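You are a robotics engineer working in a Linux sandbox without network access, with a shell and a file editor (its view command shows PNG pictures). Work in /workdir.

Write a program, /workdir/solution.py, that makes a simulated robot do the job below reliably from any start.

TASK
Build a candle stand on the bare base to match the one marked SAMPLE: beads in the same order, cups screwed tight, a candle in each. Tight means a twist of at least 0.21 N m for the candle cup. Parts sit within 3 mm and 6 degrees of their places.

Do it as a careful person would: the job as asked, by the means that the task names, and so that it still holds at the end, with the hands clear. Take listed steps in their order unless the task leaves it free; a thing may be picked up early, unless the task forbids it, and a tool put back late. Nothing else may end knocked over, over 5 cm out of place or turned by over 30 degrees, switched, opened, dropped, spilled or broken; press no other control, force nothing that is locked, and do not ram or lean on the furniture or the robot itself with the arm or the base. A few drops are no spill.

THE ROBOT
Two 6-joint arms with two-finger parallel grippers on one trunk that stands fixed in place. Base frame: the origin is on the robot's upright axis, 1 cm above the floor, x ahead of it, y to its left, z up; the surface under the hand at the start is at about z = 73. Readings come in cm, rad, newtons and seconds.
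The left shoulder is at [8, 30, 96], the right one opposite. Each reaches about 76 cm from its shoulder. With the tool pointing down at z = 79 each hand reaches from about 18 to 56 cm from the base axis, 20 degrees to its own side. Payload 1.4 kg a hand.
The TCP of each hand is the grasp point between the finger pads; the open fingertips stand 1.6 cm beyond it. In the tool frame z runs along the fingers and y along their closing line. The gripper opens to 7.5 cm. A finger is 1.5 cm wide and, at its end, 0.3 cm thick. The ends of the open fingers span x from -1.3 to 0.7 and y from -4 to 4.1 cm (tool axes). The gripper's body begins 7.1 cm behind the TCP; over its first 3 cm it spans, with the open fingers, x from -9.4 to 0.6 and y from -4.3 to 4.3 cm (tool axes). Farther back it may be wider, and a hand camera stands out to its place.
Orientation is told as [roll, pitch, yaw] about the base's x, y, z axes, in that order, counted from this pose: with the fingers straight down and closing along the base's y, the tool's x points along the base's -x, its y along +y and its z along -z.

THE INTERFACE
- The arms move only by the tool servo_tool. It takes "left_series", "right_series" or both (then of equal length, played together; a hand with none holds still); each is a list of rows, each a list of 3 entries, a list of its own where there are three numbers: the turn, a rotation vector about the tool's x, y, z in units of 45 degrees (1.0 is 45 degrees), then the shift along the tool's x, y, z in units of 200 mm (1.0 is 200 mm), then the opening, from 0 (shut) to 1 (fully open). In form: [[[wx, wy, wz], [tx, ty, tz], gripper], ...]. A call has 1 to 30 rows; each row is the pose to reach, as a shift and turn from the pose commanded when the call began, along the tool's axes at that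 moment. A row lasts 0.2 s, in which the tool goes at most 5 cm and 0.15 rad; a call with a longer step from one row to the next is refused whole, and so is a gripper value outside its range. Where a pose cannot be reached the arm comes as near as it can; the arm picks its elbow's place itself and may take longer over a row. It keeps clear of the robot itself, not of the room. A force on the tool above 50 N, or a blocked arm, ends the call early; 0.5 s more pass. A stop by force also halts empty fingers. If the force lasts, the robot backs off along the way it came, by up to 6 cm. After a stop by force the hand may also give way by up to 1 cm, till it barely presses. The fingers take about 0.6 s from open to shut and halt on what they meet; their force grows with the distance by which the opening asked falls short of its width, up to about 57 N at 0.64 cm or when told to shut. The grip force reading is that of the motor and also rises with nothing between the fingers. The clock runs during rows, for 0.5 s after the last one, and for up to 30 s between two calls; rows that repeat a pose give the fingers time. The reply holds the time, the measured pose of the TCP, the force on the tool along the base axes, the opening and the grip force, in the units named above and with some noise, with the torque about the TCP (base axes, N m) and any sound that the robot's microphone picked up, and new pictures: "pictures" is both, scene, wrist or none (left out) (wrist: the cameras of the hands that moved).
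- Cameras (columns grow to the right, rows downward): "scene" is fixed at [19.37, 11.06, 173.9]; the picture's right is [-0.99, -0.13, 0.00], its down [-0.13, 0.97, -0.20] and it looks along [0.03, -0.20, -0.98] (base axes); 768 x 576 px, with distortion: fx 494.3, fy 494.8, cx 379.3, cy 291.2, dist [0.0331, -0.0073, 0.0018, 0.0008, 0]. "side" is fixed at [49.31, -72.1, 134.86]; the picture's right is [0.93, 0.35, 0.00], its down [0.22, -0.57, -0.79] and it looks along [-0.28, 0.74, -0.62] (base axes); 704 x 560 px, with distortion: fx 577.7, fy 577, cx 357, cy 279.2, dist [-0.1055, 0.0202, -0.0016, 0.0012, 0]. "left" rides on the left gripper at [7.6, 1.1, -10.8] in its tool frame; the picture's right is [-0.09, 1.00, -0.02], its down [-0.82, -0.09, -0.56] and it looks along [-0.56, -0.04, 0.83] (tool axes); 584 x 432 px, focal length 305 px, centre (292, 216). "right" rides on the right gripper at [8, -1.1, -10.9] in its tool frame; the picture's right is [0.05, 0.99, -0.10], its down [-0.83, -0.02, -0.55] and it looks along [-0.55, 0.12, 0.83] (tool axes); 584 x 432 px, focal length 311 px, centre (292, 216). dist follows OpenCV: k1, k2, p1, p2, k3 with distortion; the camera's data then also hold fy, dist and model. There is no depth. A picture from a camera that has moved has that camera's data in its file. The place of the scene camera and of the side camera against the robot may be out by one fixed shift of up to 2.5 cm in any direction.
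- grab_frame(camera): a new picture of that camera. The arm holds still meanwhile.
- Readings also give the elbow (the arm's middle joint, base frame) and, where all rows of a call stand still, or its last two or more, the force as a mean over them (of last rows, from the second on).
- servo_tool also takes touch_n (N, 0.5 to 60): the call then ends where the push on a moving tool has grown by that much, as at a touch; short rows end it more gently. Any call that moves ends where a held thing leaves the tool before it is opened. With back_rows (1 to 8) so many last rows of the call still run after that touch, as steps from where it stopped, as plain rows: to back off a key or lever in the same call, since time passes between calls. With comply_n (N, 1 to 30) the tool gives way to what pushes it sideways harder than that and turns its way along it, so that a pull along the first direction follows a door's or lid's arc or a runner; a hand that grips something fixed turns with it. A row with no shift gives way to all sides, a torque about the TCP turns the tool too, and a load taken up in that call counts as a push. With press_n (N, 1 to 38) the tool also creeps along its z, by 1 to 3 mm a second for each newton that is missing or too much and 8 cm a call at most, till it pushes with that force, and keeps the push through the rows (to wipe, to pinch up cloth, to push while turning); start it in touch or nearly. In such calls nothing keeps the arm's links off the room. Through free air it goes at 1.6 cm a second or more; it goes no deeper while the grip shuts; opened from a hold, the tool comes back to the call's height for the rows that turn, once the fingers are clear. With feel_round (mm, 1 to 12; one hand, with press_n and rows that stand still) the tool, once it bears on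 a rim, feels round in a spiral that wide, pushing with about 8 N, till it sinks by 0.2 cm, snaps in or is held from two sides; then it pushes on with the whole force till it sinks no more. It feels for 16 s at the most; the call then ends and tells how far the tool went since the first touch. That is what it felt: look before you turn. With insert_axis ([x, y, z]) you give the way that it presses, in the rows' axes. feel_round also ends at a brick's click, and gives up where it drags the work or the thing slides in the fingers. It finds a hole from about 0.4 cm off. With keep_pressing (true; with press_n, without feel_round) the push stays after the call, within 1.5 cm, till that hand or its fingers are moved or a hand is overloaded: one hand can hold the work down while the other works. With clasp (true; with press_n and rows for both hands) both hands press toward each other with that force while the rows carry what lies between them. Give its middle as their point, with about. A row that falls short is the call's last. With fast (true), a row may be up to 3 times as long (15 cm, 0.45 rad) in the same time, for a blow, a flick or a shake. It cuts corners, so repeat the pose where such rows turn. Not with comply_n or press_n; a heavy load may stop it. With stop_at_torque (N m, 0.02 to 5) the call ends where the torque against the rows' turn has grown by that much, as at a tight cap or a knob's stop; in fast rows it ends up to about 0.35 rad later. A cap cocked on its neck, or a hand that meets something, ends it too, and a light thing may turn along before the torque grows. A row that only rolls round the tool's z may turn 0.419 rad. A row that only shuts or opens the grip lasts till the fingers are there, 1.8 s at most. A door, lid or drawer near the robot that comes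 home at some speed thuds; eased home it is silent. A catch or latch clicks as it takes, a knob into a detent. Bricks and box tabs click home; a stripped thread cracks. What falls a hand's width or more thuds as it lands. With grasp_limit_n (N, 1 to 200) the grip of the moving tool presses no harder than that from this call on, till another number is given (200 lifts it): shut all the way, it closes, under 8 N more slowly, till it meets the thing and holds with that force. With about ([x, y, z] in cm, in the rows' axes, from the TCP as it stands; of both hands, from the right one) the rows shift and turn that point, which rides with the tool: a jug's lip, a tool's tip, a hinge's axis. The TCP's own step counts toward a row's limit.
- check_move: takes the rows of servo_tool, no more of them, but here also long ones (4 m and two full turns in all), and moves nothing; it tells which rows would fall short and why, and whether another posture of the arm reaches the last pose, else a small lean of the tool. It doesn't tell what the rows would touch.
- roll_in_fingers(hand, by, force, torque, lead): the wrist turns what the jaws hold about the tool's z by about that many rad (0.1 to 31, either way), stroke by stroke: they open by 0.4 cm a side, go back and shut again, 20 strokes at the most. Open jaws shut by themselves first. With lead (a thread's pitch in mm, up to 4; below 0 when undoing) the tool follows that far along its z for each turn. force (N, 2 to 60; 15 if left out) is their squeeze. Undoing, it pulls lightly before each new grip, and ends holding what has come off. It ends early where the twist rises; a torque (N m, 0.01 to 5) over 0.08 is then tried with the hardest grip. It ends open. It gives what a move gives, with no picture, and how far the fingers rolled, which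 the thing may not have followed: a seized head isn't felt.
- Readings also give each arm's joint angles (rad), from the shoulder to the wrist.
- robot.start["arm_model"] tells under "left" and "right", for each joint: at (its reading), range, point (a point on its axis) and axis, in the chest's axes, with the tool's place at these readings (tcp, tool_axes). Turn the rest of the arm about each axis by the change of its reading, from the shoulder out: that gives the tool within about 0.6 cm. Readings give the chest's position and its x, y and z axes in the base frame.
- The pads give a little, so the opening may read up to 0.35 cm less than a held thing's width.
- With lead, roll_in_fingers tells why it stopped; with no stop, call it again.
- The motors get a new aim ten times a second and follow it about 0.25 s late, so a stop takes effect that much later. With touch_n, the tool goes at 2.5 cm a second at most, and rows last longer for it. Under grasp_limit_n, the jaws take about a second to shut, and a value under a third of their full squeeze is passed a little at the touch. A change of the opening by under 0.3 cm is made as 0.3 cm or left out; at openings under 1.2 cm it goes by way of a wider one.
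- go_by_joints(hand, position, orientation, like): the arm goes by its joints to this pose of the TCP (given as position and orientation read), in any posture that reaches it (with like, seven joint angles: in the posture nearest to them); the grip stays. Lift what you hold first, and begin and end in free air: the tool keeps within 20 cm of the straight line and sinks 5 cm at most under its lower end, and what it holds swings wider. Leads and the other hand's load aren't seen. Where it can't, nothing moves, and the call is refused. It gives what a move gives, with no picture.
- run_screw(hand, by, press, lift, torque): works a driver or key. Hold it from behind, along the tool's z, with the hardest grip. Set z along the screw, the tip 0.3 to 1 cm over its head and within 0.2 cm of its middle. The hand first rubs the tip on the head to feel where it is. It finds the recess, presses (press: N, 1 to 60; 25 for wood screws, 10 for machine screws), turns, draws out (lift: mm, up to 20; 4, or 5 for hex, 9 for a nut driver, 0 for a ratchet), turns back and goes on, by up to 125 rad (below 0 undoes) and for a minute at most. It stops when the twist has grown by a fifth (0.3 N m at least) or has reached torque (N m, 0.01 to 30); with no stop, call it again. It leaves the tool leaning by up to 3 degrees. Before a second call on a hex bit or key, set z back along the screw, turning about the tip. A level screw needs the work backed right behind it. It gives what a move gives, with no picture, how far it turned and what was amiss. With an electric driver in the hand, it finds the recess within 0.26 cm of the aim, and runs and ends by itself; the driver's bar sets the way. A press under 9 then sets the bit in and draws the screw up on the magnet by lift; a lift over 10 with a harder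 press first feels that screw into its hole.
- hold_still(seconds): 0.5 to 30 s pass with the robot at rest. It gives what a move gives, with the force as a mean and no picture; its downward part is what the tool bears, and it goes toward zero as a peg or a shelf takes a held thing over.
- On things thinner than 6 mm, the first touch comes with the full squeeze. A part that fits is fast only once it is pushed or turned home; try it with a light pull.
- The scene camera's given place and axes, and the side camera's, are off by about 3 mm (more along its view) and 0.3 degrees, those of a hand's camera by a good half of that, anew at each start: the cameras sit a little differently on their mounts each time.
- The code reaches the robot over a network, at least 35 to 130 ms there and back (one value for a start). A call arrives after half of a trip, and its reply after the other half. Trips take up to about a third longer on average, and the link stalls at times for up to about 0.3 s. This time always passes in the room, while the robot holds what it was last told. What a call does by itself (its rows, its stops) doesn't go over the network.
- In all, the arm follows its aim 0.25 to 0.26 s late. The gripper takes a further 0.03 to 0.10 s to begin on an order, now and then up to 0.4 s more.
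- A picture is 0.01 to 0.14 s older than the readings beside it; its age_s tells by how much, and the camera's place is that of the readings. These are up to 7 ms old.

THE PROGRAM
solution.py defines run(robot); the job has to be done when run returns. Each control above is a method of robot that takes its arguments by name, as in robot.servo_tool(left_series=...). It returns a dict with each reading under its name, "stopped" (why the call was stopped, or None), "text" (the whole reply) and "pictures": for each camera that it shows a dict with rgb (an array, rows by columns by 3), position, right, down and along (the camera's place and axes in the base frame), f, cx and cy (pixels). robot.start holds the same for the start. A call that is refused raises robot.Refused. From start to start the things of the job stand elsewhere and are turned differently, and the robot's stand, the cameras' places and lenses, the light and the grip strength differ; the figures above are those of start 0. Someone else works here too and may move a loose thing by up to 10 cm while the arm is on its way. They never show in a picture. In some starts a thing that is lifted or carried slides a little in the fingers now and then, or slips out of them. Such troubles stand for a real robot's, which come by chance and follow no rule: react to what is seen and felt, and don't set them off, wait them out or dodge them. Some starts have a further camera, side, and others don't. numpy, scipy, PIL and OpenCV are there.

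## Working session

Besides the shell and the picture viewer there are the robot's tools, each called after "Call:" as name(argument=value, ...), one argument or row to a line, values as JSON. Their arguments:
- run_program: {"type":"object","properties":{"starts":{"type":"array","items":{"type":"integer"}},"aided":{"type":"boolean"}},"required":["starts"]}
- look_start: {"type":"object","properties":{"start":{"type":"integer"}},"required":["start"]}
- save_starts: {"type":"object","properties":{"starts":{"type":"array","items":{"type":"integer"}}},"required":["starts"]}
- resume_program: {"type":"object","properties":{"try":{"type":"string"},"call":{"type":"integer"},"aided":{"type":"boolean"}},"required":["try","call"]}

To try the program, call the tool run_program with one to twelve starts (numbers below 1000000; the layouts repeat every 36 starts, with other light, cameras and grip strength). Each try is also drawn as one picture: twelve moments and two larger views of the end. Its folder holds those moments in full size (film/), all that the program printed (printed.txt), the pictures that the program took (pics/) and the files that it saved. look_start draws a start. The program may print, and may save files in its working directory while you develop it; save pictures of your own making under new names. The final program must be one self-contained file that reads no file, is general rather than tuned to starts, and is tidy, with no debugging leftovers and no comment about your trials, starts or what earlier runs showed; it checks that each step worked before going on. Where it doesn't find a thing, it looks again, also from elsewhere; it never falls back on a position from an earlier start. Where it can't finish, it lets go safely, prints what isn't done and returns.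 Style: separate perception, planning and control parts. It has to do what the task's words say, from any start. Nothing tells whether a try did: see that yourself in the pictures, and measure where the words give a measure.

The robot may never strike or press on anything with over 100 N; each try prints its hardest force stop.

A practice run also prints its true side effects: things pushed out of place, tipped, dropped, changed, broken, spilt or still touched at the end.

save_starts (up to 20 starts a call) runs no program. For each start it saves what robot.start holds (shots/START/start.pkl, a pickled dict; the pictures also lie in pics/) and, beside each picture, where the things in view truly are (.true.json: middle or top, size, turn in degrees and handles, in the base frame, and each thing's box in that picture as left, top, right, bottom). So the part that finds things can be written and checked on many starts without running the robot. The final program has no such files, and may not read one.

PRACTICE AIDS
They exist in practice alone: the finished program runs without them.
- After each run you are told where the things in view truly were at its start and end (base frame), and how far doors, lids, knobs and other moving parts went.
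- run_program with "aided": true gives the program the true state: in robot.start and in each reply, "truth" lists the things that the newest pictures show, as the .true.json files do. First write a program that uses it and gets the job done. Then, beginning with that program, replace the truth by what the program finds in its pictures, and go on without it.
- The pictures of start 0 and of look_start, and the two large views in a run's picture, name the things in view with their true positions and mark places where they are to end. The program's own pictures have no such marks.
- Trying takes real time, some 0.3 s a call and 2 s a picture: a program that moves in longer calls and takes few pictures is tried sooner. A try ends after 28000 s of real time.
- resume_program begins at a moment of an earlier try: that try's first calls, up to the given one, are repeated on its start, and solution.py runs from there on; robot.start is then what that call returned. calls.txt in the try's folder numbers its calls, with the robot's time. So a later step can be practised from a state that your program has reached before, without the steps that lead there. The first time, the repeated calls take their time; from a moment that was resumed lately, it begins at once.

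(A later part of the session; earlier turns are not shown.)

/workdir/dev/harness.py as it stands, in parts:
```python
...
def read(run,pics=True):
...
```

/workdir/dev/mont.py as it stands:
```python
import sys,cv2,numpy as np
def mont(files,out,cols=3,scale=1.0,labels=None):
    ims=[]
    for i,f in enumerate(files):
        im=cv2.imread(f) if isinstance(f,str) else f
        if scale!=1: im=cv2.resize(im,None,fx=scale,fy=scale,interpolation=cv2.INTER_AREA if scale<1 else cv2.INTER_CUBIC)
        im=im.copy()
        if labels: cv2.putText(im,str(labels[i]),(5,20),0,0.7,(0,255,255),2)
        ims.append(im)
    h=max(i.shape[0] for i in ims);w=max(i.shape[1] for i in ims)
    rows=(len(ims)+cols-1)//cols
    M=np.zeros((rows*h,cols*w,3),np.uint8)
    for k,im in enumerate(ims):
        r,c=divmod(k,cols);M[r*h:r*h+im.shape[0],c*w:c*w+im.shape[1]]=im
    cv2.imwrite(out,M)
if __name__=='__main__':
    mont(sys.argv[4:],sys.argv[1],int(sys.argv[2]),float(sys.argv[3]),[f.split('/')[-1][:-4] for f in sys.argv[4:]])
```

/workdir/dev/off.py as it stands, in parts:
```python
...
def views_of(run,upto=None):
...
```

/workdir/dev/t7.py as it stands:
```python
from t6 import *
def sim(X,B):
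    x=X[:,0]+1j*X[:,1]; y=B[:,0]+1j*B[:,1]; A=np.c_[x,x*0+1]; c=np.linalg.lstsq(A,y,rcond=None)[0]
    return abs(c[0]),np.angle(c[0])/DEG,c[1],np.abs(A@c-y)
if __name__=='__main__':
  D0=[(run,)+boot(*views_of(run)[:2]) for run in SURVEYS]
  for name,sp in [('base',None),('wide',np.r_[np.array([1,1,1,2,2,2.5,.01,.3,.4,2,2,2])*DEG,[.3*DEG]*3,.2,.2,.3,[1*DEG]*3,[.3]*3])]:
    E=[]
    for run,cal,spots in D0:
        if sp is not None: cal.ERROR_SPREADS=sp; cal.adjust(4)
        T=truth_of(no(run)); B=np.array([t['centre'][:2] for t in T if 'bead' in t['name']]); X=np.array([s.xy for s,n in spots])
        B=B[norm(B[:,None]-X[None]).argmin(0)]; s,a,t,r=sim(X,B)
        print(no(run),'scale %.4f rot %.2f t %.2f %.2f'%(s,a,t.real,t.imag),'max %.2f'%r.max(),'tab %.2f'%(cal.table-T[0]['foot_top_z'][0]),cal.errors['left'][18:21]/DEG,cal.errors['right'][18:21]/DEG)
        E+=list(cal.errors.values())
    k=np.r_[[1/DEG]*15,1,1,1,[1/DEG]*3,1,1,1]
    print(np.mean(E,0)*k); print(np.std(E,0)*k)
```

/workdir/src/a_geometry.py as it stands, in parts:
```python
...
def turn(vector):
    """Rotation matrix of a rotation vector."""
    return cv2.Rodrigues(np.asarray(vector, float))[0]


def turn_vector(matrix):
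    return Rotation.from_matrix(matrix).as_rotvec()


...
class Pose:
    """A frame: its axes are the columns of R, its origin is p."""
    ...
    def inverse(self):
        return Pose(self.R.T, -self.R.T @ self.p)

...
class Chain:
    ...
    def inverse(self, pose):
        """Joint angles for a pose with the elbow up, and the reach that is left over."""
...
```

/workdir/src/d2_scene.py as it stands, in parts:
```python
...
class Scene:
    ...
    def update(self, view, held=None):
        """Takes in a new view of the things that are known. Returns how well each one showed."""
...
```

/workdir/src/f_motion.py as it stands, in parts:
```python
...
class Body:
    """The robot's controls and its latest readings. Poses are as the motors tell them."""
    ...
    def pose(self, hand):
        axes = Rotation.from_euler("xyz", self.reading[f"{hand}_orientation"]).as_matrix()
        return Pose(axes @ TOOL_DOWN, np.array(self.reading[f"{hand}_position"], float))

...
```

```bash
cd /workdir && cat src/d2_scene.py
```

```text
class TableMap:
    """The table from above, put together from many views, in logs of the wood's own colour."""

    CELL = 0.3
    CORNER = np.array([8.0, -55.0])
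    SIZE = (290, 430)

    def __init__(self, views, level, on_table):
        """on_table holds points that are known to lie over the table."""
        self.cells = self.CORNER + self.CELL * np.moveaxis(np.indices(self.SIZE), 0, -1)
        known = np.zeros(self.SIZE, np.uint8)
        cv2.fillConvexPoly(known, cv2.convexHull(self.index(on_table)[:, ::-1].astype(np.int32)), 1)
        points = np.dstack([self.cells, np.full(self.SIZE, level)])
        layers = []
        for view in views:
            seen = view.sees(points) & (unit(view.pose.p - points)[..., 2] > 0.4)
            if np.sum(seen * known) > 300:
                tones = np.log(view.colours(points) + 6).astype(np.float32)
                tones -= np.percentile(tones[seen * known > 0], 60, axis=0)
                layers.append(np.where(seen[..., None], tones, np.inf))
        layers = np.sort(layers, axis=0)
        count = np.isfinite(layers[..., 0]).sum(axis=0)
        tones = np.take_along_axis(layers, (count // 2)[None, :, :, None], axis=0)[0]
        tones[count == 0] = 0
        self.inside = ndimage.binary_dilation(known, iterations=7)
        self.wood = woodness(tones) * (count > 0)
        self.dark = np.clip(-tones[..., 0] / 0.5, 0, 1) * (1 - self.wood)
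        self.white = np.clip(tones[..., 2] / 0.4, 0, 1) * (1 - self.wood)

    def index(self, points):
        return (np.asarray(points)[..., :2] - self.CORNER) / self.CELL

    def at(self, layer, points):
        return View.sample(layer, self.index(points)[..., ::-1])

    def find_plates(self, labelled, away_from=None):
        """The likeliest spots of a dark plate with wood round it, with or without a white label."""
        def mean(layer, region):
            return cv2.filter2D(layer, -1, region / region.sum(), borderType=cv2.BORDER_CONSTANT)

        offsets = self.CELL * np.moveaxis(np.mgrid[-47:48, -47:48], 0, -1)
        allowed = plate_distance(away_from, self.cells) > 3 if away_from else 1
        best, yaws = np.zeros(self.SIZE), np.zeros(self.SIZE)
        for yaw in np.arange(0, 360 if labelled else 180, 4) * DEG:
            x, y = np.moveaxis(offsets @ turn(yaw * UP)[:2, :2], -1, 0)
            out = np.maximum(np.abs(x) - PLATE[0], np.abs(y) - PLATE[1])
            plain = ~((np.abs(x) < 5.5) & (y > 1.5) & labelled)
            score = mean(self.dark, plain & (out < 0)) * mean(self.wood, plain & (out > 0) & (out < 1.8)) * allowed
            if labelled:
                score *= mean(self.white, (np.abs(x) < 4.5) & (np.abs(y - 4.2) < 1.5))
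            yaws[score > best] = yaw
            best = np.maximum(best, score)
        peaks = (best > max(0.2, 0.65 * best.max())) & (best == ndimage.maximum_filter(best, 31))
        log('plate', labelled, best[peaks])  #DBG
        return [Spot(xy, yaw) for xy, yaw in zip(self.cells[peaks], yaws[peaks])]

    def clutter(self, explained):
        """Posts (x, y, radius, height) for pale things that aren't explained; wide ones count as tall."""
        mask = ndimage.binary_opening((self.white > 0.5) & ~explained, iterations=2)
        mask = ndimage.binary_fill_holes(ndimage.binary_closing(mask, iterations=5))
        depth = self.CELL * ndimage.distance_transform_edt(mask)
        deepest = ndimage.maximum_filter(depth, 5)[::5, ::5]
        used = (depth[::5, ::5] > 0) & (deepest < 7)
        return np.c_[self.cells[::5, ::5][used], np.full(used.sum(), 1.1), 4 + 4 * deepest[used]]


def woodness(tones):
    """1 for the wood's own colour, in light or in shade, down to 0 for any other."""
    light = tones.mean(axis=-1)
    return np.exp(-(norm(tones - light[..., None]) / 0.18) ** 2 - (light / 0.8) ** 2)


def plate_distance(spot, points):
    """How far points lie outside a stand's plate."""
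    local = (np.asarray(points)[..., :2] - spot.xy) @ turn(spot.yaw * UP)[:2, :2]
    return norm(np.maximum(np.abs(local) - PLATE[:2], 0))


@dataclass(eq=False)
class Part:
    """A loose part on the table."""
    kind: str
    spot: Spot
    score: float = 1.0

    @property
    def shape(self):
        return SHAPES[self.kind]


def cluster(points, radius):
    """Lists of the indices of points that lie together."""
    labels = fclusterdata(points, radius, "distance", method="average") if len(points) > 1 else [1] * len(points)
    return [np.flatnonzero(np.equal(labels, label)) for label in np.unique(labels)]


def bead_tint(view, centre, stacked):
    """A bead's colour as log r/g and log g/b, or None where the view doesn't show it."""
    rises = (0.0, 0.25) if stacked else (0.3, 0.55, 0.8)
    around = heading(bearing(view.pose.p - centre) + np.linspace(-0.7, 0.7, 7))
    points = np.array([centre + np.sqrt(1.9 - rise ** 2) * around + rise * UP for rise in rises])
    if not view.sees(points).all() or (stacked and unit(view.pose.p - centre)[2] > 0.72):
        return None
    return -np.diff(np.median(np.log(view.colours(points).reshape(-1, 3) + 4), axis=0))


def bead_kinds(views, centres, stacked=False):
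    """The kind of each bead (None if unseen), allowing for a colour cast that they share."""
    seen = [[tint for view in views if (tint := bead_tint(view, centre, stacked)) is not None]
            for centre in centres]
    tints = {k: np.median(each, axis=0) for k, each in enumerate(seen) if each}
    cast, kinds = np.zeros(2), {}
    for _ in range(3):
        kinds = {k: min(BEAD_TINTS, key=lambda kind: norm(tint - cast - BEAD_TINTS[kind]))
                 for k, tint in tints.items()}
        cast = np.median([cast] + [tint - BEAD_TINTS[kinds[k]] for k, tint in tints.items()], axis=0)
    return [kinds.get(k) for k in range(len(centres))]


class Scene:
    """What is known of the table: the loose parts, the base with its stacks, and the sample."""

    def __init__(self, chains, table):
        self.calibration = Calibration(chains, table)
        self.parts, self.stacks = [], [[] for _ in ROD_BEADS]
        self.base = self.sample = self.map = self.clutter = self.room = None
        self.on_table = []

    @property
    def table(self):
        return self.calibration.table

    @property
    def scale(self):
        return self.calibration.scale

    def foot(self, spot):
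        return np.r_[spot.xy, self.table]

    def on_stand(self, spot, points):
        return self.calibration.frame(spot).to_world(self.scale * np.asarray(points))

    def _spot_tops(self, views, shape, least):
        """(view, pixel of the top's middle) of all that looks like the shape."""
        found = []
        for view in views:
            for foot in spot_standing(view, shape, self.table, self.scale):
                foot, match = match_standing(view, shape, foot, self.scale)
                if match.score > least and match.seen > 0.8:
                    found.append((view, view.project(foot + self.scale * shape.height * UP)))
        return found

    def calibrate(self, views):
        """A first calibration from the beads, which are told apart ever more finely."""
        tops, top = self._spot_tops(views, ROUND_BEAD, 0.42), ROUND_BEAD.height
        for radius, hands_apart in ((2.5, 99), (2.0, 99), (2.0, 0), (1.0, 0)):
            places = np.array([np.r_[view.on_level(pixel, self.table + top)[:2],
                                     hands_apart * HANDS.index(view.hand)] for view, pixel in tops])
            self.calibration.sightings = {}
            for members in cluster(places, radius):
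                spot = Spot(places[members, :2].mean(axis=0))
                for k in members if len(members) > 1 else ():
                    self.calibration.note_point(tops[k][0], spot, top * UP, tops[k][1])
            self.calibration.adjust(5)
            for view in views:
                self.calibration.aim(view)
        self.calibration.sightings = {}

    def sight_part(self, view, part, reach=0.3, keep=True):
        """How well the view shows the part at its spot, or None if that is out of sight."""
        foot, top = self.foot(part.spot), part.shape.height * UP
        if not view.sees(foot + top) or unit(view.pose.p - foot)[2] < 0.4:
            return None
        found, match = match_standing(view, part.shape, foot, self.scale, reach)
        if match.seen < 0.75:
            return None
        score = match.score if norm(found - foot) < reach + 0.15 else 0.0
        if keep and score > 0.4:
            error = 0.4 if part.kind in BEAD_TINTS else 0.7
            self.calibration.note_point(view, part.spot, top, view.project(found + self.scale * top), error)
        return score

    def sight_stand(self, view, spot, stacks, reach=0.3):
        """How well the view shows a stand at its spot, or None if that is out of sight."""
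        frame = self.calibration.frame(spot)
        outline = stand_outline(stacks, frame.to_local(view.pose.p) / self.scale)

        def outline_at(change):
            return outline.placed(Pose(turn(change[3] * UP) @ frame.R, frame.p + change[:3]),
                                  self.scale + change[4])

        if view.trace(outline_at(np.zeros(5)))[2].sum() < 0.3 * outline.weights.sum():
            return None
        match = match_outline(view, outline_at, [reach + 0.2, reach + 0.2, 0.2, 0.05 * reach, 0.03 * reach],
                              reach * view.focal / norm(frame.p - view.pose.p))
        if match.score > 0.35:
            used = match.weights > 0.3 * outline.weights
            normals = match.normals[used] * 2.5 * np.sqrt(match.weights[used, None])
            self.calibration.note(view, Sighting(spot, outline.points[used], match.pixels[used], normals))
        return match.score

    def _find_parts(self, views):
        """All upright parts that the views agree on, the clearest first."""
        rated = []
        for kind in ("pearl", "cup", "candle"):
            height = self.table + self.scale * SHAPES[kind].height
            places = np.array([view.on_level(pixel, height)[:2]
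                               for view, pixel in self._spot_tops(views, SHAPES[kind], 0.33)])
            rated += [Part(kind, Spot(np.median(places[members], axis=0))) for members in cluster(places, 0.7)]
        scores = [[self.sight_part(view, part, 0.15, keep=False) for part in rated] for view in views]
        for part, column in zip(rated, zip(*scores)):
            column = [score for score in column if score is not None]
            part.score = (sum(column) + 0.2) / (len(column) + 1)
        parts = []
        for part in sorted(rated, key=lambda part: -part.score):
            if part.score > 0.24 and all(norm(part.spot.xy - other.spot.xy) > 2.5 for other in parts):
                parts.append(part)
        beads = [part for part in parts if part.kind in BEAD_TINTS]
        centres = [self.foot(bead.spot) + ROUND_BEAD.height / 2 * UP for bead in beads]
        for bead, kind in zip(beads, bead_kinds(views, centres)):
            bead.kind = kind
        return [part for part in parts if part.kind]

    def _rate_stand(self, views, spot, stacks):
        """The spot near a rough one at which a stand's edges fit all views best, after its score."""
        steps = np.linspace(-1.25, 1.25, 11)
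        shifts = np.array([(x, y, 0.0) for x in steps for y in steps])
        yaws = spot.yaw + np.linspace(-6, 6, 7) * DEG
        scores, total = np.zeros((len(yaws), len(shifts))), 2.0
        for view in (view for view in views if view.sees(self.foot(spot))):
            for k, yaw in enumerate(yaws):
                frame = self.calibration.frame(Spot(spot.xy, yaw))
                outline = stand_outline(stacks, frame.to_local(view.pose.p)).placed(frame, self.scale)
                _, normals, weights = view.trace(outline)
                pixels = view.project(outline.points[weights > 0] + shifts[:, None])
                scores[k] += view.edge_quality(pixels, normals[weights > 0])[1] @ weights[weights > 0]
                total += weights.sum() / len(yaws)
        k, n = np.unravel_index(scores.argmax(), scores.shape)
        log('stand %.2f' % (scores.max() / total))  #DBG
        return scores.max() / total, Spot(spot.xy + shifts[n, :2], yaws[k])

    def _find_stand(self, views, stacks, labelled, away_from=None):
        rated = [self._rate_stand(views, spot, stacks) for spot in self.map.find_plates(labelled, away_from)]
        score, spot = max(rated, key=lambda pair: pair[0], default=(0, None))
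        if score < 0.25:
            return None
        for reach in (0.8, 0.3):
            for view in views:
                self.sight_stand(view, spot, stacks, reach)
            self.calibration.adjust()
        return spot

    def survey(self, views):
        """Finds the parts, the base, the sample and the clutter anew."""
        self.parts = self._find_parts(views)
        for view, part in itertools.product(views, self.parts):
            self.sight_part(view, part)
        self.on_table += [part.spot.xy for part in self.parts if part.score > 0.42]
        self.map = TableMap(views, self.table + PLATE[2], np.array(self.on_table))
        full = [["pearl"] * count + ["cup", "candle"] for count in ROD_BEADS]
        self.sample = self._find_stand(views, full, labelled=True)
        self.base = self._find_stand(views, self.stacks, labelled=False, away_from=self.sample)
        if not (self.sample and self.base):
            return
        self.parts = [part for part in self.parts if plate_distance(self.sample, part.spot.xy) > 1]
        movable = plate_distance(self.base, self.map.cells) < 2
        for part in self.parts:
            movable |= norm(self.map.cells - part.spot.xy) < (4.5 if part.kind == "candle" else 3.2)
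        self.clutter = self.map.clutter(movable | (plate_distance(self.sample, self.map.cells) < 4))
        bare = (cv2.GaussianBlur(self.map.wood, (0, 0), 1.5) > 0.4) | movable
        self.room = self.map.CELL * ndimage.distance_transform_edt(bare & self.map.inside).astype(np.float32)

    def read_sample(self, views):
        """The kinds of beads on each of the sample's rods, from the bottom up."""
        seats = [seat_of(rod, level) for rod, count in enumerate(ROD_BEADS) for level in range(count)]
        kinds = iter(bead_kinds(views, self.on_stand(self.sample, seats + ROUND_BEAD.height / 2 * UP), True))
        return [[next(kinds) for _ in range(count)] for count in ROD_BEADS]

    def update(self, view, held=None):
        """Takes in a new view of the things that are known. Returns how well each one showed."""
        self.calibration.aim(view)
        scores = {part: self.sight_part(view, part, 0.6) for part in self.parts}
        if self.base:
            scores[self.base] = self.sight_stand(view, self.base, self.stacks, 0.6)
        self.calibration.adjust(1)
        return scores

    def posts(self, leave_out=()):
        """Everything that stands on the table, as upright posts (x, y, radius, top)."""
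        posts = [np.r_[part.spot.xy, self.scale * part.shape.radius, self.scale * part.shape.height]
                 for part in self.parts if part not in leave_out]
        plate = [(x, y, 1.5, PLATE[2]) for x in np.linspace(-10.4, 10.4, 10) for y in (-2.6, 0, 2.6)]
        stands = {self.sample: plate + [(x, 4.6, 2.2, 3.5) for x in (-3.5, 0, 3.5)]
                  + [(x, 0, 2.2, tip + 7.5) for x, tip in zip(ROD_FEET[:, 0], ROD_TIPS)]}
        if self.base and self.base not in leave_out:
            stands[self.base] = list(plate)
            for rod in set(range(len(ROD_BEADS))) - set(leave_out):
                stands[self.base].append((ROD_FEET[rod, 0], 0, 0.7, ROD_TIPS[rod]))
                stands[self.base] += [(ROD_FEET[rod, 0], 0, SHAPES[kind].radius, seat_of(rod, level)[2] + SHAPES[kind].height)
                                      for level, kind in enumerate(self.stacks[rod])]
        for spot, local in stands.items():
            posts += [np.r_[self.on_stand(spot, (x, y, 0))[:2], self.scale * radius, self.scale * top]
                      for x, y, radius, top in local]
        return np.vstack([posts, self.clutter]) + [0, 0, 0, self.table]
```

```bash
cd /workdir && cat src/e_planning.py src/f_motion.py dev/harness.py dev/off.py
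```

```text
# ======================================================================================
# Planning
# ======================================================================================

BUILD_REACH = 47.0  # how far from its shoulder a hand takes a part with the fingers straight down
ROD_REACH = (46.0, 43.0, 46.0)  # the same for the work on each rod
NEAREST = 17.0

# height of the grip on the part, and how far beyond the TCP that point lies between the pads
GRIP_POINTS = {"crystal": (1.06, 0.9), "pearl": (1.06, 0.9), "metal": (1.06, 0.9),
               "cup": (1.8, 0.6), "candle": (4.5, 0.4), "base": (ROD_TIPS[1] - 2.2, 0.4)}


def finger_balls(opening):
    """Points (x, y, z, radius 0) on the fingers, in the tool frame."""
    profile = ((1.6, -0.6), (0.6, -1.2), (-0.4, -2.0), (-1.5, -3.0), (-2.6, -4.0), (-4.3, -6.5), (-5.4, -10.0))
    return np.array([(x, side * (opening / 2 + y), z, 0.0) for z, back in profile
                     for x in np.linspace(back, 0.55, int(2.6 - 0.7 * back))
                     for y in (0.0, 0.3 + 0.38 * (1.6 - z)) for side in (-1, 1)])


def body_balls(mount):
    """Balls (x, y, z, radius) round the gripper's body, its camera and the wrist, in the tool frame."""
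    balls = [(x, y, -7.6, 2.0) for x in (-0.8, -3.2, -5.6, -8.0) for y in (-3.4, 0.0, 3.4)]
    balls += [(-4.4, 0.0, z, 3.6) for z in (-11.0, -14.0, -17.0)] + [(x, 0.0, -12.4, 1.0) for x in (1.0, 3.0, 5.0)]
    return np.array(balls + [np.r_[mount.to_world([x, 0.0, -1.2]), 1.55] for x in (-0.9, 0.9)])


def load_balls(kind, scale):
    """Balls round a carried thing, in its own frame."""
    if kind == "base":
        return scale * np.array([(x, y, 0.8, 0.8) for x in np.linspace(-11, 11, 12) for y in np.linspace(-3.3, 3.3, 4)])
    shape = SHAPES[kind]
    rim = shape.radius * heading(np.arange(8) * np.pi / 4)
    return scale * np.array([(x, y, z, 0.0) for x, y, _ in rim for z in (0.0, shape.height / 2)])


def gap_to_posts(balls, posts):
    """The least distance between any ball and any post."""
    near = np.all((posts[:, :2] > balls[:, :2].min(0) - 9) & (posts[:, :2] < balls[:, :2].max(0) + 9), axis=1)
    if not near.any():
        return 9.0
    beside = cdist(balls[:, :2], posts[near, :2]) - posts[near, 2]
    above = balls[:, 2:3] - posts[near, 3]
    gaps = np.hypot(np.maximum(beside, 0), np.maximum(above, 0)) + np.minimum(np.maximum(beside, above), 0)
    return np.min(gaps - balls[:, 3:])


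@dataclass
class Load:
    """What a hand holds, and its pose in the tool frame."""
    kind: str
    pose: Pose


class ArmPlanner:
    """Chooses poses and routes for one arm. Poses are true ones unless they are called told."""

    def __init__(self, hand, scene, mount):
        self.hand, self.scene = hand, scene
        self.chain = scene.calibration.chains[hand]
        self.body = body_balls(mount)
        self.outward = 1 if hand == "left" else -1

    def told(self, pose):
        return self.scene.calibration.told_pose(self.hand, pose)

    def distance(self, points):
        return norm(np.asarray(points)[..., :2] - self.chain.shoulder[:2])

    def azimuth(self, point):
        return bearing(np.asarray(point)[:2] - self.chain.shoulder[:2])

    def polar(self, azimuth, distance, height, lean=0, yaw=0):
        """A pose told from the shoulder; its angles are degrees away from the other arm."""
        azimuth, yaw = self.outward * DEG * np.array([azimuth, azimuth + yaw])
        place = self.chain.shoulder * [1, 1, 0] + distance * heading(azimuth) + height * UP
        return Pose(attitude(yaw, lean * DEG, azimuth), place)

    def reaches(self, pose, rise=0.0):
        """Whether the arm gets to the pose, and to that much above it."""
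        if self.chain.inverse(pose)[1] < -2.5:
            return False
        told = self.told(pose)
        return self.chain.reaches(told, 0.25) and self.chain.reaches(told.shifted(rise * UP), 0.2)

    def drawn_in(self, told):
        """The told pose, brought toward the shoulder as far as the arm needs."""
        inward = -heading(self.azimuth(told.p))
        for pull in np.arange(0, 15, 0.25):
            if self.chain.reaches(told.shifted(pull * inward), 0.1, 0.01):
                return told.shifted(pull * inward)
        return told

    def swing(self, start, goal, step=3.5):
        """Poses, a row apart, along an arc about the shoulder."""
        axis = self.chain.shoulder * [1, 1, 0]
        ends = []
        for pose in (start, goal):
            back = turn(-self.azimuth(pose.p) * UP)
            ends.append(np.r_[self.azimuth(pose.p), turn_vector(back @ pose.R @ TOOL_DOWN), back @ (pose.p - axis)])
        change = ends[1] - ends[0]
        length = np.hypot(change[0] * max(ends[0][4], ends[1][4]), norm(change[4:]))
        count = int(max(length / step, (abs(change[0]) + norm(change[1:4])) / 0.125)) + 1
        return [Pose(turn(v[0] * UP), axis) @ Pose(turn(v[1:4]) @ TOOL_DOWN, v[4:])
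                for v in np.linspace(*ends, count + 1)[1:]]

    def clearance(self, poses, opening, posts, load=None):
        """The least room that the arm and its load have at these poses."""
        on_tool = [self.body, finger_balls(opening)]
        if load:
            balls = load_balls(load.kind, self.scene.scale)
            on_tool.append(np.c_[load.pose.to_world(balls[:, :3]), balls[:, 3]])
        on_tool, least = np.vstack(on_tool), 9.0
        for pose in poses:
            joints = self.chain.forward(self.chain.inverse(pose)[0])[2]
            links = np.vstack([np.linspace(joints[2], joints[3], 7), joints[4]])
            balls = np.vstack([np.c_[pose.to_world(on_tool[:, :3]), on_tool[:, 3]], np.c_[links, np.full(8, 4.0)]])
            over_table = np.min((balls[:, 2] - balls[:, 3])[:len(self.body)]) - self.scene.table
            least = min(least, gap_to_posts(balls, posts), over_table + 0.4)
        return least

    def route(self, start, goal, opening, load=None):
        """The two ends of the lowest swing from over the start to over the goal that is clear."""
        posts, rated = self.scene.posts(), []
        for height in np.arange(min(start.p[2], goal.p[2], self.scene.table + 27), self.scene.table + 28, 1.5):
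            ends = [pose.shifted(max(height - pose.p[2], 0) * UP) for pose in (start, goal)]
            rated.append((self.clearance([ends[0]] + self.swing(*ends, step=2.0), opening, posts, load), ends))
            if rated[-1][0] > 1.8:
                break
        return max(rated, key=lambda pair: pair[0])[1]

    def grip_pose(self, kind, foot, yaw, lean):
        height, depth = GRIP_POINTS[kind]
        axes = attitude(yaw, lean)
        return Pose(axes, foot + self.scene.scale * height * UP - axes @ [-0.1, 0.0, depth])

    def grasps(self, kind, foot, opening, posts, leans):
        """Poses from which an upright thing can be taken, the best first."""
        rated = []
        for lean in leans:
            for yaw in np.arange(-105, 106, 15) if lean < 15 else np.arange(-50, 51, 10):
                pose = self.grip_pose(kind, foot, self.azimuth(foot) + yaw * DEG, lean * DEG)
                if self.reaches(pose, rise=2.0):
                    room = self.clearance([pose, pose.shifted(2.5 * UP)], opening, posts)
                    if room > 0.25:
                        rated.append((lean / 10 + abs(yaw) / 100 - 3 * min(room, 1.2), room, pose))
            if any(room > 0.9 for _, room, _ in rated):
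                break
        return [pose for _, _, pose in sorted(rated, key=lambda entry: entry[0])]

    def placings(self, load, foot, yaws):
        """Tool poses, by the yaw from the azimuth in degrees, that stand the load upright on foot."""
        up = load.pose.R[:, 2]
        ahead = unit(np.cross([0.0, 1.0, 0.0], up))
        level = np.array([ahead, np.cross(up, ahead), up])
        axes = {yaw: turn((self.azimuth(foot) + yaw * DEG) * UP) @ level for yaw in yaws}
        return {yaw: Pose(R, foot - R @ load.pose.p) for yaw, R in axes.items()}

    def placing(self, load, foot, opening, posts, rise=2.0):
        """The best tool pose that stands the load upright on foot, or None."""
        rated = [(min(self.clearance([pose, pose.shifted(rise * UP)], opening, posts), 1.8) - abs(yaw) / 200, pose)
                 for yaw, pose in self.placings(load, foot, np.arange(-105, 106, 15)).items()
                 if self.reaches(pose, rise)]
        room, pose = max(rated, key=lambda pair: pair[0], default=(0, None))
        return pose if room > 0.1 else None


def opening_for(kind, scale):
    """The opening at which the fingers pass round a thing."""
    return 3.0 if kind == "base" else 2 * scale * SHAPES[kind].radius + 1.9


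def plan_grasp(planner, part, leans=(0,)):
    scene = planner.scene
    return next(iter(planner.grasps(part.kind, scene.foot(part.spot), opening_for(part.kind, scene.scale),
                                    scene.posts([part]), leans)), None)


def free_places(builder, helper, part):
    """Points on the bare table where the builder can take a part from above, the best first."""
    scene = builder.scene
    cells, room = scene.map.cells[::4, ::4].reshape(-1, 2), scene.room[::4, ::4].ravel()
    usable = (room > 3.0) & (builder.distance(cells) < BUILD_REACH - 1.5) & (builder.distance(cells) > NEAREST)
    cells, posts = cells[usable], scene.posts([part])
    space = np.min(cdist(cells, posts[:, :2]) - posts[:, 2] - 0.15 * (posts[:, 3] - scene.table), axis=1)
    cost = (norm(cells - part.spot.xy) + 1.5 * np.maximum(helper.distance(cells) - 50, 0)
            - 8 * np.minimum(space, 5.0) - 3 * np.minimum(room[usable], 6.0))
    order = np.argsort(cost)
    return [np.r_[xy, scene.table] for xy in cells[order][space[order] > 2.8]]


def plan_fetch(planners, builder, part):
    """(hand, grasp, place) to bring a part where the builder can take it from above, or None."""
    scene = builder.scene
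    opening, posts = opening_for(part.kind, scene.scale), scene.posts([part])
    helpers = sorted(planners.values(), key=lambda each: each.distance(part.spot.xy) - 4 * (each is builder))
    for helper, least_lean in itertools.product(helpers, (0, 20, 35)):
        grasp = plan_grasp(helper, part, [lean for lean in (0, 10, 20, 28, 35, 42, 48, 53, 57) if lean >= least_lean])
        if grasp is None:
            continue
        load = Load(part.kind, grasp.inverse() @ Pose(np.eye(3), scene.foot(part.spot)))
        within = (place for place in free_places(builder, helper, part)
                  if helper.chain.inverse(helper.placings(load, place, [0])[0])[1] > 1.0)
        for place in itertools.islice(within, 12):
            if helper.placing(load, place, opening, posts) and builder.grasps(part.kind, place, opening, posts, [0]):
                return helper.hand, grasp, place
    return None


def rods_in_reach(planner, spot, spare=0.0):
    distances = planner.distance(planner.scene.on_stand(spot, ROD_FEET))
    return np.all((distances < np.array(ROD_REACH) - spare) & (distances > NEAREST + 4 + spare))


def base_sites(planners):
    """(builder, spot) for the places at which the base can be worked on, the best first."""
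    scene = planners["left"].scene
    rim = plate_outline().points[::4, :2]
    parts = np.array([part.spot.xy for part in scene.parts]).reshape(-1, 2)
    cells, rated = scene.map.cells[::4, ::4].reshape(-1, 2), []
    for planner in planners.values():
        fetching = 1.5 * np.sum(planner.distance(parts) > BUILD_REACH)
        if rods_in_reach(planner, scene.base):
            rated.append((fetching - 100, planner, scene.base))
        for swing, xy in itertools.product(np.arange(-70, 71, 10), cells[np.abs(planner.distance(cells) - 34) < 8]):
            spot = Spot(xy, scene.base.yaw + swing * DEG)
            if not rods_in_reach(planner, spot, 1.5):
                continue
            room = scene.map.at(scene.room, xy + rim @ turn(spot.yaw * UP)[:2, :2].T).min()
            if room > 0.6:
                gaps = plate_distance(spot, parts)
                crowding = 25 * np.sum(gaps < 3.3) + 2 * np.sum(np.clip(5.5 - gaps, 0, 2.2))
                rated.append((fetching + crowding + 0.5 * norm(xy - scene.base.xy) + abs(swing) / 10
                              - 2 * min(room, 3), planner, spot))
    return [entry[1:] for entry in sorted(rated, key=lambda entry: entry[0])]


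def plan_base_move(planners, site):
    """(hand, grasp on the middle rod) from which a hand can set the base on the site, or None."""
    scene = planners["left"].scene
    start, end = scene.calibration.frame(scene.base), scene.calibration.frame(site)
    for lean, planner in itertools.product((0, 10, 20, 28, 35, 42, 48), planners.values()):
        for grasp in planner.grasps("base", start.p, opening_for("base", 1), scene.posts([1]), [lean]):
            if planner.reaches(end @ start.inverse() @ grasp, rise=4.0):
                return planner.hand, grasp
    return None
# ======================================================================================
# Control
# ======================================================================================


class Setback(Exception):
    """A step did not work out."""


class Body:
    """The robot's controls and its latest readings. Poses are as the motors tell them."""

    MOST_ROWS = 30

    def __init__(self, robot):
        self.robot = robot
        self.reading = dict(robot.start)
        chest = Pose(np.array(self.reading["chest axes"]).T, np.array(self.reading["chest position"]))
        self.chains = {hand: Chain(robot.start["arm_model"][hand], chest) for hand in HANDS}
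        self.command = {hand: self.pose(hand) for hand in HANDS}
        self.opening = {hand: self.width(hand) for hand in HANDS}

    def pose(self, hand):
        axes = Rotation.from_euler("xyz", self.reading[f"{hand}_orientation"]).as_matrix()
        return Pose(axes @ TOOL_DOWN, np.array(self.reading[f"{hand}_position"], float))

    def joints(self, hand):
        return np.array(self.reading[f"{hand}_joint angles"])[JOINTS]

    def width(self, hand):
        return self.reading[f"{hand}_grip_width"]

    def twist(self, hand):
        """Torque on the tool about the vertical."""
        return self.reading[f"{hand}_wrist_torque"][2]

    def follow(self, hand, poses, opening=None, **options):
        """Commands one pose each 0.2 s. Returns why the robot stopped early, or None."""
        if opening is not None:
            self.opening[hand] = opening
        jaws = float(np.clip(self.opening[hand] / FULL_OPENING, 0, 1))
        for first in range(0, len(poses), self.MOST_ROWS):
            batch = poses[first:first + self.MOST_ROWS]
            steps = [self.command[hand].inverse() @ pose for pose in batch]
            rows = [[(turn_vector(step.R) / (45 * DEG)).tolist(), (step.p / 20).tolist(), jaws]
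                    for step in steps]
            reply = self.robot.servo_tool(**{f"{hand}_series": rows}, **options)
            self.reading.update(reply)
            if reply["stopped"] or "out of reach" in reply["text"]:
                self.command[hand] = self.pose(hand)
                return reply["stopped"] or "the arm fell short"
            self.command[hand] = batch[-1]
        return None

    def picture(self, hand):
        return self.robot.grab_frame(camera=hand)["pictures"][hand]
import sys,os,glob,pickle,types,builtins,traceback,time
import numpy as np
np.set_printoptions(suppress=True,precision=2,linewidth=200)
def source(files=None):
    return '\n\n'.join(open(f).read() for f in (files or sorted(glob.glob('/workdir/src/*.py'))))
def load(save=None):
    m=types.ModuleType('S'); sys.modules['S']=m; m.log=(lambda *a:P(*a)) if save else (lambda *a:print(*a,end=' | '))
    if save:
        open(save,'w').write(source()); exec(compile(open(save).read(),save,'exec'),m.__dict__)
    else:
        for f in sorted(glob.glob('/workdir/src/*.py')): exec(compile(open(f).read(),f,'exec'),m.__dict__)
    return m
_f=None
def P(*a):
    global _f
    if _f is None: _f=open('out.txt','w')
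    builtins.print(*a,file=_f,flush=True)
def startno(): return int(os.getcwd().split('start')[-1].split('_')[0])
def slim(rep):
    rep=dict(rep); rep['pictures']={k:{a:b for a,b in v.items() if a!='rgb'} for k,v in (rep.get('pictures') or {}).items()}
    return rep
class Rec:
    """records calls; pictures are read back from pics/"""
    def __init__(s,robot):
        s._r=robot; s.start=robot.start; s.Refused=robot.Refused; s.n=0; s.last=robot.start
        s._f=open('rec.pkl','wb'); pickle.dump(('start',{},slim(robot.start)),s._f); s._f.flush()
    def __getattr__(s,name):
        def call(**kw):
            s.n+=1
            try: rep=getattr(s._r,name)(**kw)
            except s.Refused as e:
                P('REFUSED',s.n,name,e); pickle.dump((name,kw,{'refused':str(e)}),s._f); raise
            pickle.dump((name,kw,slim(rep)),s._f); s._f.flush(); s.last={**s.last,**rep}
            extra=[l for l in rep.get('text','').split('\n') if l and 'joints allow' not in l and not l.startswith(('left_','right_','chest','t:','pictures','picture'))]
            if name!='grab_frame' and (rep.get('stopped') or extra): P('  #%d'%s.n,'TEXT',str(extra)[:400])
            return rep
        return call
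def read(run,pics=True):
    import cv2
    out=[];f=open(run+'/rec.pkl','rb')
    while True:
        try: out.append(pickle.load(f))
        except Exception: break
    class Pic(dict):
        def __missing__(s,k):
            if k=='rgb': return cv2.imread(s['file'])[...,::-1].copy()
            raise KeyError(k)
    files={k:iter(sorted(glob.glob('%s/pics/*_%s.png'%(run,k)),key=lambda f:int(os.path.basename(f).split('_')[0]))) for k in('left','right','scene','side')}
    for n,(name,kw,rep) in enumerate(out):
        for k in list(rep.get('pictures',{})): rep['pictures'][k]=Pic(rep['pictures'][k],file=next(files[k],None))
    return out
import sys; sys.path.insert(0,'/workdir/dev')
from harness import *
S=load()
from S import *
from mont import mont
def views_of(run,upto=None):
    L=read(run); last={}; V=[]
    class R: start=L[0][2]
    b=Body(R)
    for n,(name,kw,rep) in enumerate(L):
        if upto and len(V)>=upto: break
        if name=='grab_frame':
            h=kw['camera']
            if h in HANDS:
                v=View(rep['pictures'][h],h,b.pose(h),b.joints(h),b.width(h)); v.n=n; v.truth=rep.get('truth'); V.append(v)
        else: b.reading.update(rep)
    return b,V,L
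def truth_of(n):
    import json
    T={}
    for f in glob.glob(f'/workdir/shots/{n%36}/pics/*.true.json'):
        for t in json.load(open(f))['things']: T[(t['name'],tuple(t['centre']))]=t
    return list(T.values())
def no(run): return int(run.split('start')[-1])
def bgr(v,g=.75): return (255*(v.rgb[...,::-1]/255.)**g).astype(np.uint8).copy()
def draw(im,v,o,col=(0,255,0),k=1,org=(0,0)):
    px,n,w=v.trace(o)
    for p in px[w>0]: cv2.circle(im,tuple(np.round(((p-org+.5)*k-.5)*16).astype(int)),8 if k==1 else 20,col,-1,cv2.LINE_AA,4)
SURVEYS=['runs/009_start0','runs/009_start2']+sorted(glob.glob('runs/010_*'))
```

```bash
cd /workdir && cat solution.py dev/t9.py dev/t13.py; ls runs; ls /tmp/sc*.pkl
```

```text
import sys; sys.path.insert(0,'/workdir/dev')
from harness import *
S=load('built.py')
from S import *
def arc(ch,a,b,step=3.5,ang=.12):
    s=ch.shoulder*[1,1,0]
    def pol(p):
        az=bearing(p.p-s); Q=turn(-az*UP); return az,Pose(Q@p.R,Q@(p.p-s))
    (a0,A),(a1,B)=pol(a),pol(b)
    n=int(max(1,np.ceil(a.gap(b)[0]*1.1/step),np.ceil((abs(a1-a0)+A.gap(B)[1])/ang)))
    return [Pose(turn((a0+(a1-a0)*t)*UP),s)@A.toward(B,t) for t in np.arange(1,n+1)/n]
def run(robot):
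    r=Rec(robot)
    try:
        b=Body(r)
        def polar(h,az,rho,z,lean=0,rel=0):
            sg=1 if h=='left' else -1; az=np.array(sg*az*DEG)
            return Pose(attitude(az+sg*rel*DEG,lean*DEG,az),b.chains[h].shoulder*[1,1,0]+rho*heading(az)+z*UP)
        def go(h,p,hold=0,**k):
            path=arc(b.chains[h],b.command[h],p,**k)
            if not all(b.chains[h].reaches(x) for x in path): P('unreachable',h,p.p)
            b.follow(h,path+[p]*hold)
        for h in HANDS:
            p=b.command[h]
            if p.p[2]<96: go(h,p.shifted((97-p.p[2])*UP))
        for h in HANDS: go(h,polar(h,30,24,99))
        for h in HANDS:
            for v in [(10,24,0,0),(-22,24,0,-20),(-52,26,0,15),(-35,33,0,70),(-48,38,10,0),(-32,42,18,10),(-8,42,18,-15),(12,37,8,-10),(-18,34,5,5),(0,32,0,-70),(30,24,0,0)]:
                go(h,polar(h,v[0],v[1],98,v[2],v[3]))
                if v[0]!=30: b.picture(h)
        b.picture('scene')
    except Exception: P(traceback.format_exc())
from t7 import *
def do(run):
    b,V,L=views_of(run); sc=Scene(b.chains,74.); t=time.time(); sc.calibrate(V); sc.survey(V); T=truth_of(no(run))
    B=np.array([t['centre'][:2] for t in T if 'bead' in t['name']]); X=np.array([p.spot.xy for p in sc.parts if p.kind in BEAD_TINTS][:7])
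    s,a,t0,r=sim(X,B[norm(B[:,None]-X[None]).argmin(0)]); tr=lambda p:(lambda z:np.array([z.real,z.imag]))(s*np.exp(1j*a*DEG)*complex(*p)+t0)
    good={};bad=[];err=0
    for p in sc.parts:
        tt=min(T,key=lambda t:norm(tr(p.spot.xy)-t['centre'][:2])); d=norm(tr(p.spot.xy)-tt['centre'][:2])
        if d<.6 and p.kind in tt['name'].replace('candle cup','cup'): good.setdefault(p.kind,[]).append(p.score); err=max(err,d)
        else: bad.append('%s%s %.2f'%(p.kind,np.round(p.spot.xy),p.score))
    tb=[t for t in T if 'bare' in t['name']][0]
    print(no(run),'%.0fs'%(time.time()-t),sum(map(len,good.values())),' '.join('%s %.2f'%(k[:3],min(v)) for k,v in sorted(good.items())),'err %.2f'%err,'base %.2f %.1f'%(norm(tr(sc.base.xy)-tb['centre'][:2]),wrap(sc.base.yaw/DEG+a-tb['yaw'],180)),'sc %.3f'%(sc.scale*s/(max(tb['size'])/23.1)),
      '/'.join(''.join((k or '?')[0] for k in r) for r in sc.read_sample(V)),bad[:3])
    return sc,V,max(tb['size'])/23.1/s
if __name__=='__main__':
    ims=[]
    for run in SURVEYS:
        sc,V,_=do(run)
        for v in V: del v.truth

        pickle.dump((sc,V,_),open('/tmp/sc%d.pkl'%no(run),'wb'))
from off import *
ims=[]
for r in SURVEYS:
    sc,V,s=pickle.load(open('/tmp/sc%d.pkl'%no(r),'rb')); t=time.time()
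    pl={h:ArmPlanner(h,sc,[v for v in V if v.hand==h][0].mount) for h in HANDS}
    im=np.dstack([np.clip(sc.room*40,0,120)+sc.map.wood*60]*3).astype(np.uint8)
    ix=lambda p:tuple(np.round(sc.map.index(p))[::-1].astype(int))
    for p in sc.posts(): cv2.circle(im,ix(p),int(p[2]/.3),(0,int(min(255,40+10*(p[3]-sc.table))),255),1)
    sites=base_sites(pl); t1=time.time()-t
    for k,(bu,site) in enumerate(sites[:10]):
        mv=True if site is sc.base else plan_base_move(pl,site)
        if mv: break
    out='%d %s site#%d/%d %s blocked %d'%(no(r),bu.hand,k,len(sites),mv if mv in(True,None) else '%s lean %.0f'%(mv[0],np.arccos(-mv[1].R[2,2])/DEG),sum(plate_distance(site,p.spot.xy)<3.3 for p in sc.parts))
    sc.base=site
    cv2.polylines(im,[np.array([ix(p) for p in sc.on_stand(site,plate_outline().points)])],True,(0,255,0),1)
    for p in sorted(sc.parts,key=lambda p:(p.kind in('cup','candle'),bu.distance(p.spot.xy))):
        if not plan_grasp(bu,p):
            f=plan_fetch(pl,bu,p)
            if f is None: out+=' [FAIL %s %.1f]'%(p.kind,min(q.distance(p.spot.xy) for q in pl.values())); continue
            out+=' %s%.0f'%(f[0][0],np.arccos(min(1,-f[1].R[2,2]))/DEG); cv2.arrowedLine(im,ix(p.spot.xy),ix(f[2]),(255,255,0),1,tipLength=.05); p.spot=Spot(f[2][:2])
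        if p.kind in BEAD_TINTS: sc.parts.remove(p)
    print(out,'%.0fs %.0fs'%(t1,time.time()-t)); ims.append(im[::-1,::-1].copy())
mont(ims[:12],'view/a.png',4,1,[no(r) for r in SURVEYS])
003_start0
003_start15
003_start4
004_start0
004_start112
004_start4
004_start40
004_start76
005_start0
005_start112
005_start4
005_start40
006_start0
006_start36
007_start36
008_start36
009_start0
009_start1
009_start2
010_start37
010_start39
010_start41
010_start42
010_start44
010_start47
010_start48
010_start50
010_start54
010_start57
010_start59
010_start65
/tmp/sc0.pkl
/tmp/sc2.pkl
/tmp/sc37.pkl
/tmp/sc39.pkl
/tmp/sc41.pkl
/tmp/sc42.pkl
/tmp/sc44.pkl
/tmp/sc47.pkl
/tmp/sc48.pkl
/tmp/sc50.pkl
/tmp/sc54.pkl
/tmp/sc57.pkl
/tmp/sc59.pkl
/tmp/sc65.pkl
```

View /workdir/start0/pics/000_side.png

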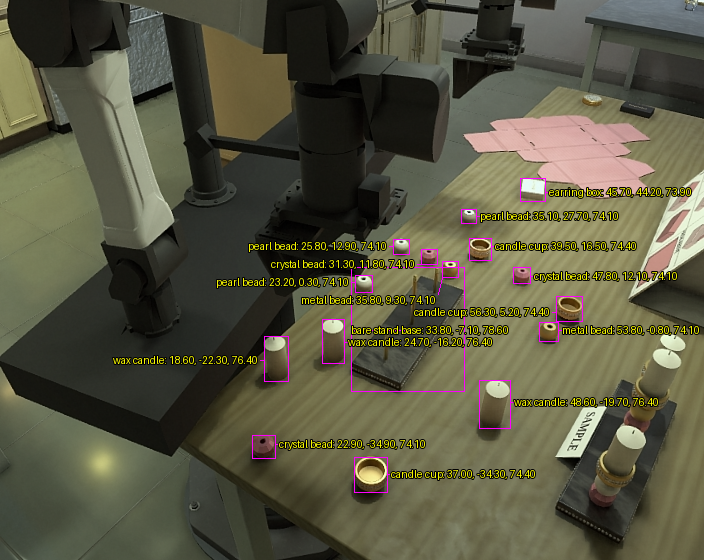

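View /workdir/view/a.png

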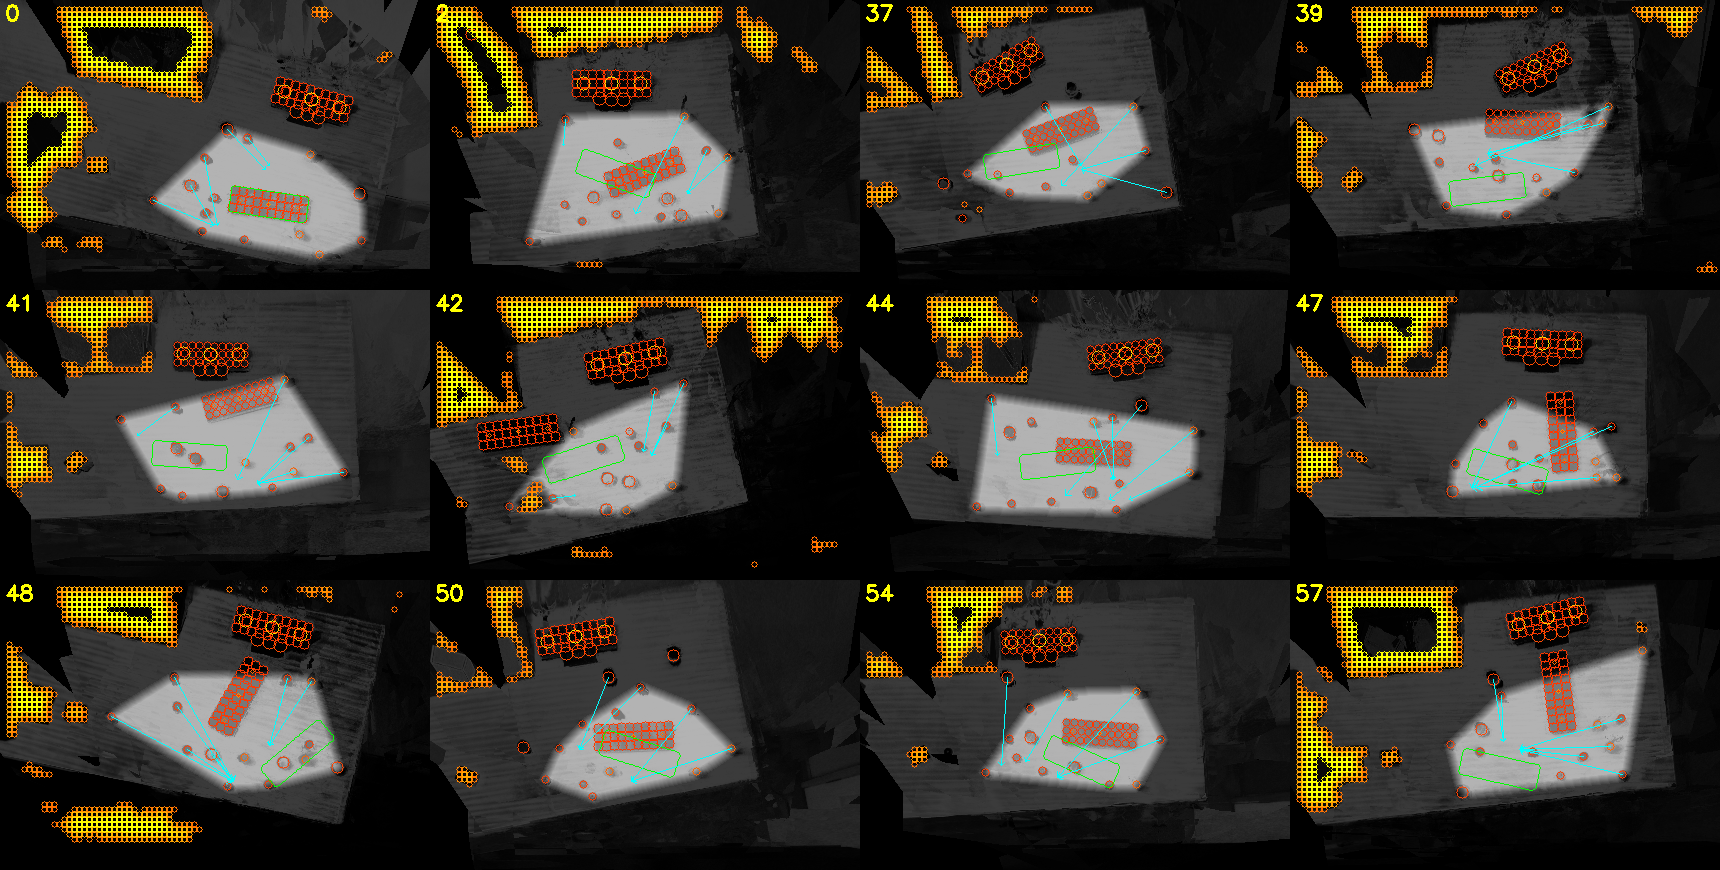

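```bash
cd /workdir && cat > dev/t14.py <<'E'
from off import *
b,V,L=views_of('runs/010_start41')
for h in HANDS:
    M=[v.mount for v in V if v.hand==h]
    print(h,np.std([m.p for m in M],0)*10,np.std([turn_vector(m.R@M[0].R.T) for m in M],0)/DEG)
print({k:v for k,v in L[3][2].items() if k.startswith('left') or k in('t','stopped')})
print([ (k,v) for k,v in L[4][2]['pictures']['left'].items() if k!='rgb'])
for run in ['runs/005_start40','runs/005_start4']:
    L=read(run)
    class R: start=L[0][2]
    b=Body(R); out=[]
    for n,(name,kw,rep) in enumerate(L):
        if name!='servo_tool' or 'refused' in rep: continue
        h='left' if 'left_series' in kw else 'right'; r=kw[h+'_series'][-1]
        b.command[h]=b.command[h]@Pose(turn(np.array(r[0])*45*DEG),np.array(r[1])*20); b.reading.update(rep)
        if rep['stopped']: b.command[h]=b.pose(h)
        c=b.chains[h]; out.append(np.r_[n,len(kw[h+'_series']),(c.inverse(b.pose(h))[0]-c.inverse(b.command[h])[0])/DEG,b.pose(h).p-b.command[h].p])
    print(np.array(out)[:22])
E
cd /workdir && python3 dev/t14.py
```

```text
left [0.25 0.22 0.16] [0.05 0.08 0.03]
right [0.29 0.28 0.2 ] [0.06 0.06 0.07]
{'stopped': None, 't': 6.0, 'left_position': [29.64, 34.21, 97.97], 'left_orientation': [-0.002, 0.001, 0.176], 'left_force': [-0.9, -0.6, 1.1], 'left_wrist_torque': [0.02, -0.01, -0.05], 'left_grip_width': 7.5, 'left_grip_force': 0.1, 'left_joint angles': [-0.178, 0.047, 0.0, 1.778, 1.318, 1.569, -0.002], 'left_elbow': [9.21, 30.59, 122.4], "left joints allow a turn about the tool's z of": [2.094, -2.094]}
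[('position', array([ 21.81,  33.48, 109.03])), ('right', array([-0.07,  1.  ,  0.04])), ('down', array([0.74, 0.03, 0.67])), ('along', array([ 0.66,  0.08, -0.74])), ('f', 319.2), ('cx', 292.0), ('cy', 216.0), ('age_s', 0.047), ('file', 'runs/010_start41/pics/005_left.png')]Traceback (most recent call last):
  File "/workdir/dev/t14.py", line 9, in <module>
    L=read(run)
  File "/workdir/dev/harness.py", line 40, in read
    out=[];f=open(run+'/rec.pkl','rb')
             ~~~~^^^^^^^^^^^^^^^^^^^^^
FileNotFoundError: [Errno 2] No such file or directory: 'runs/005_start40/rec.pkl'
```

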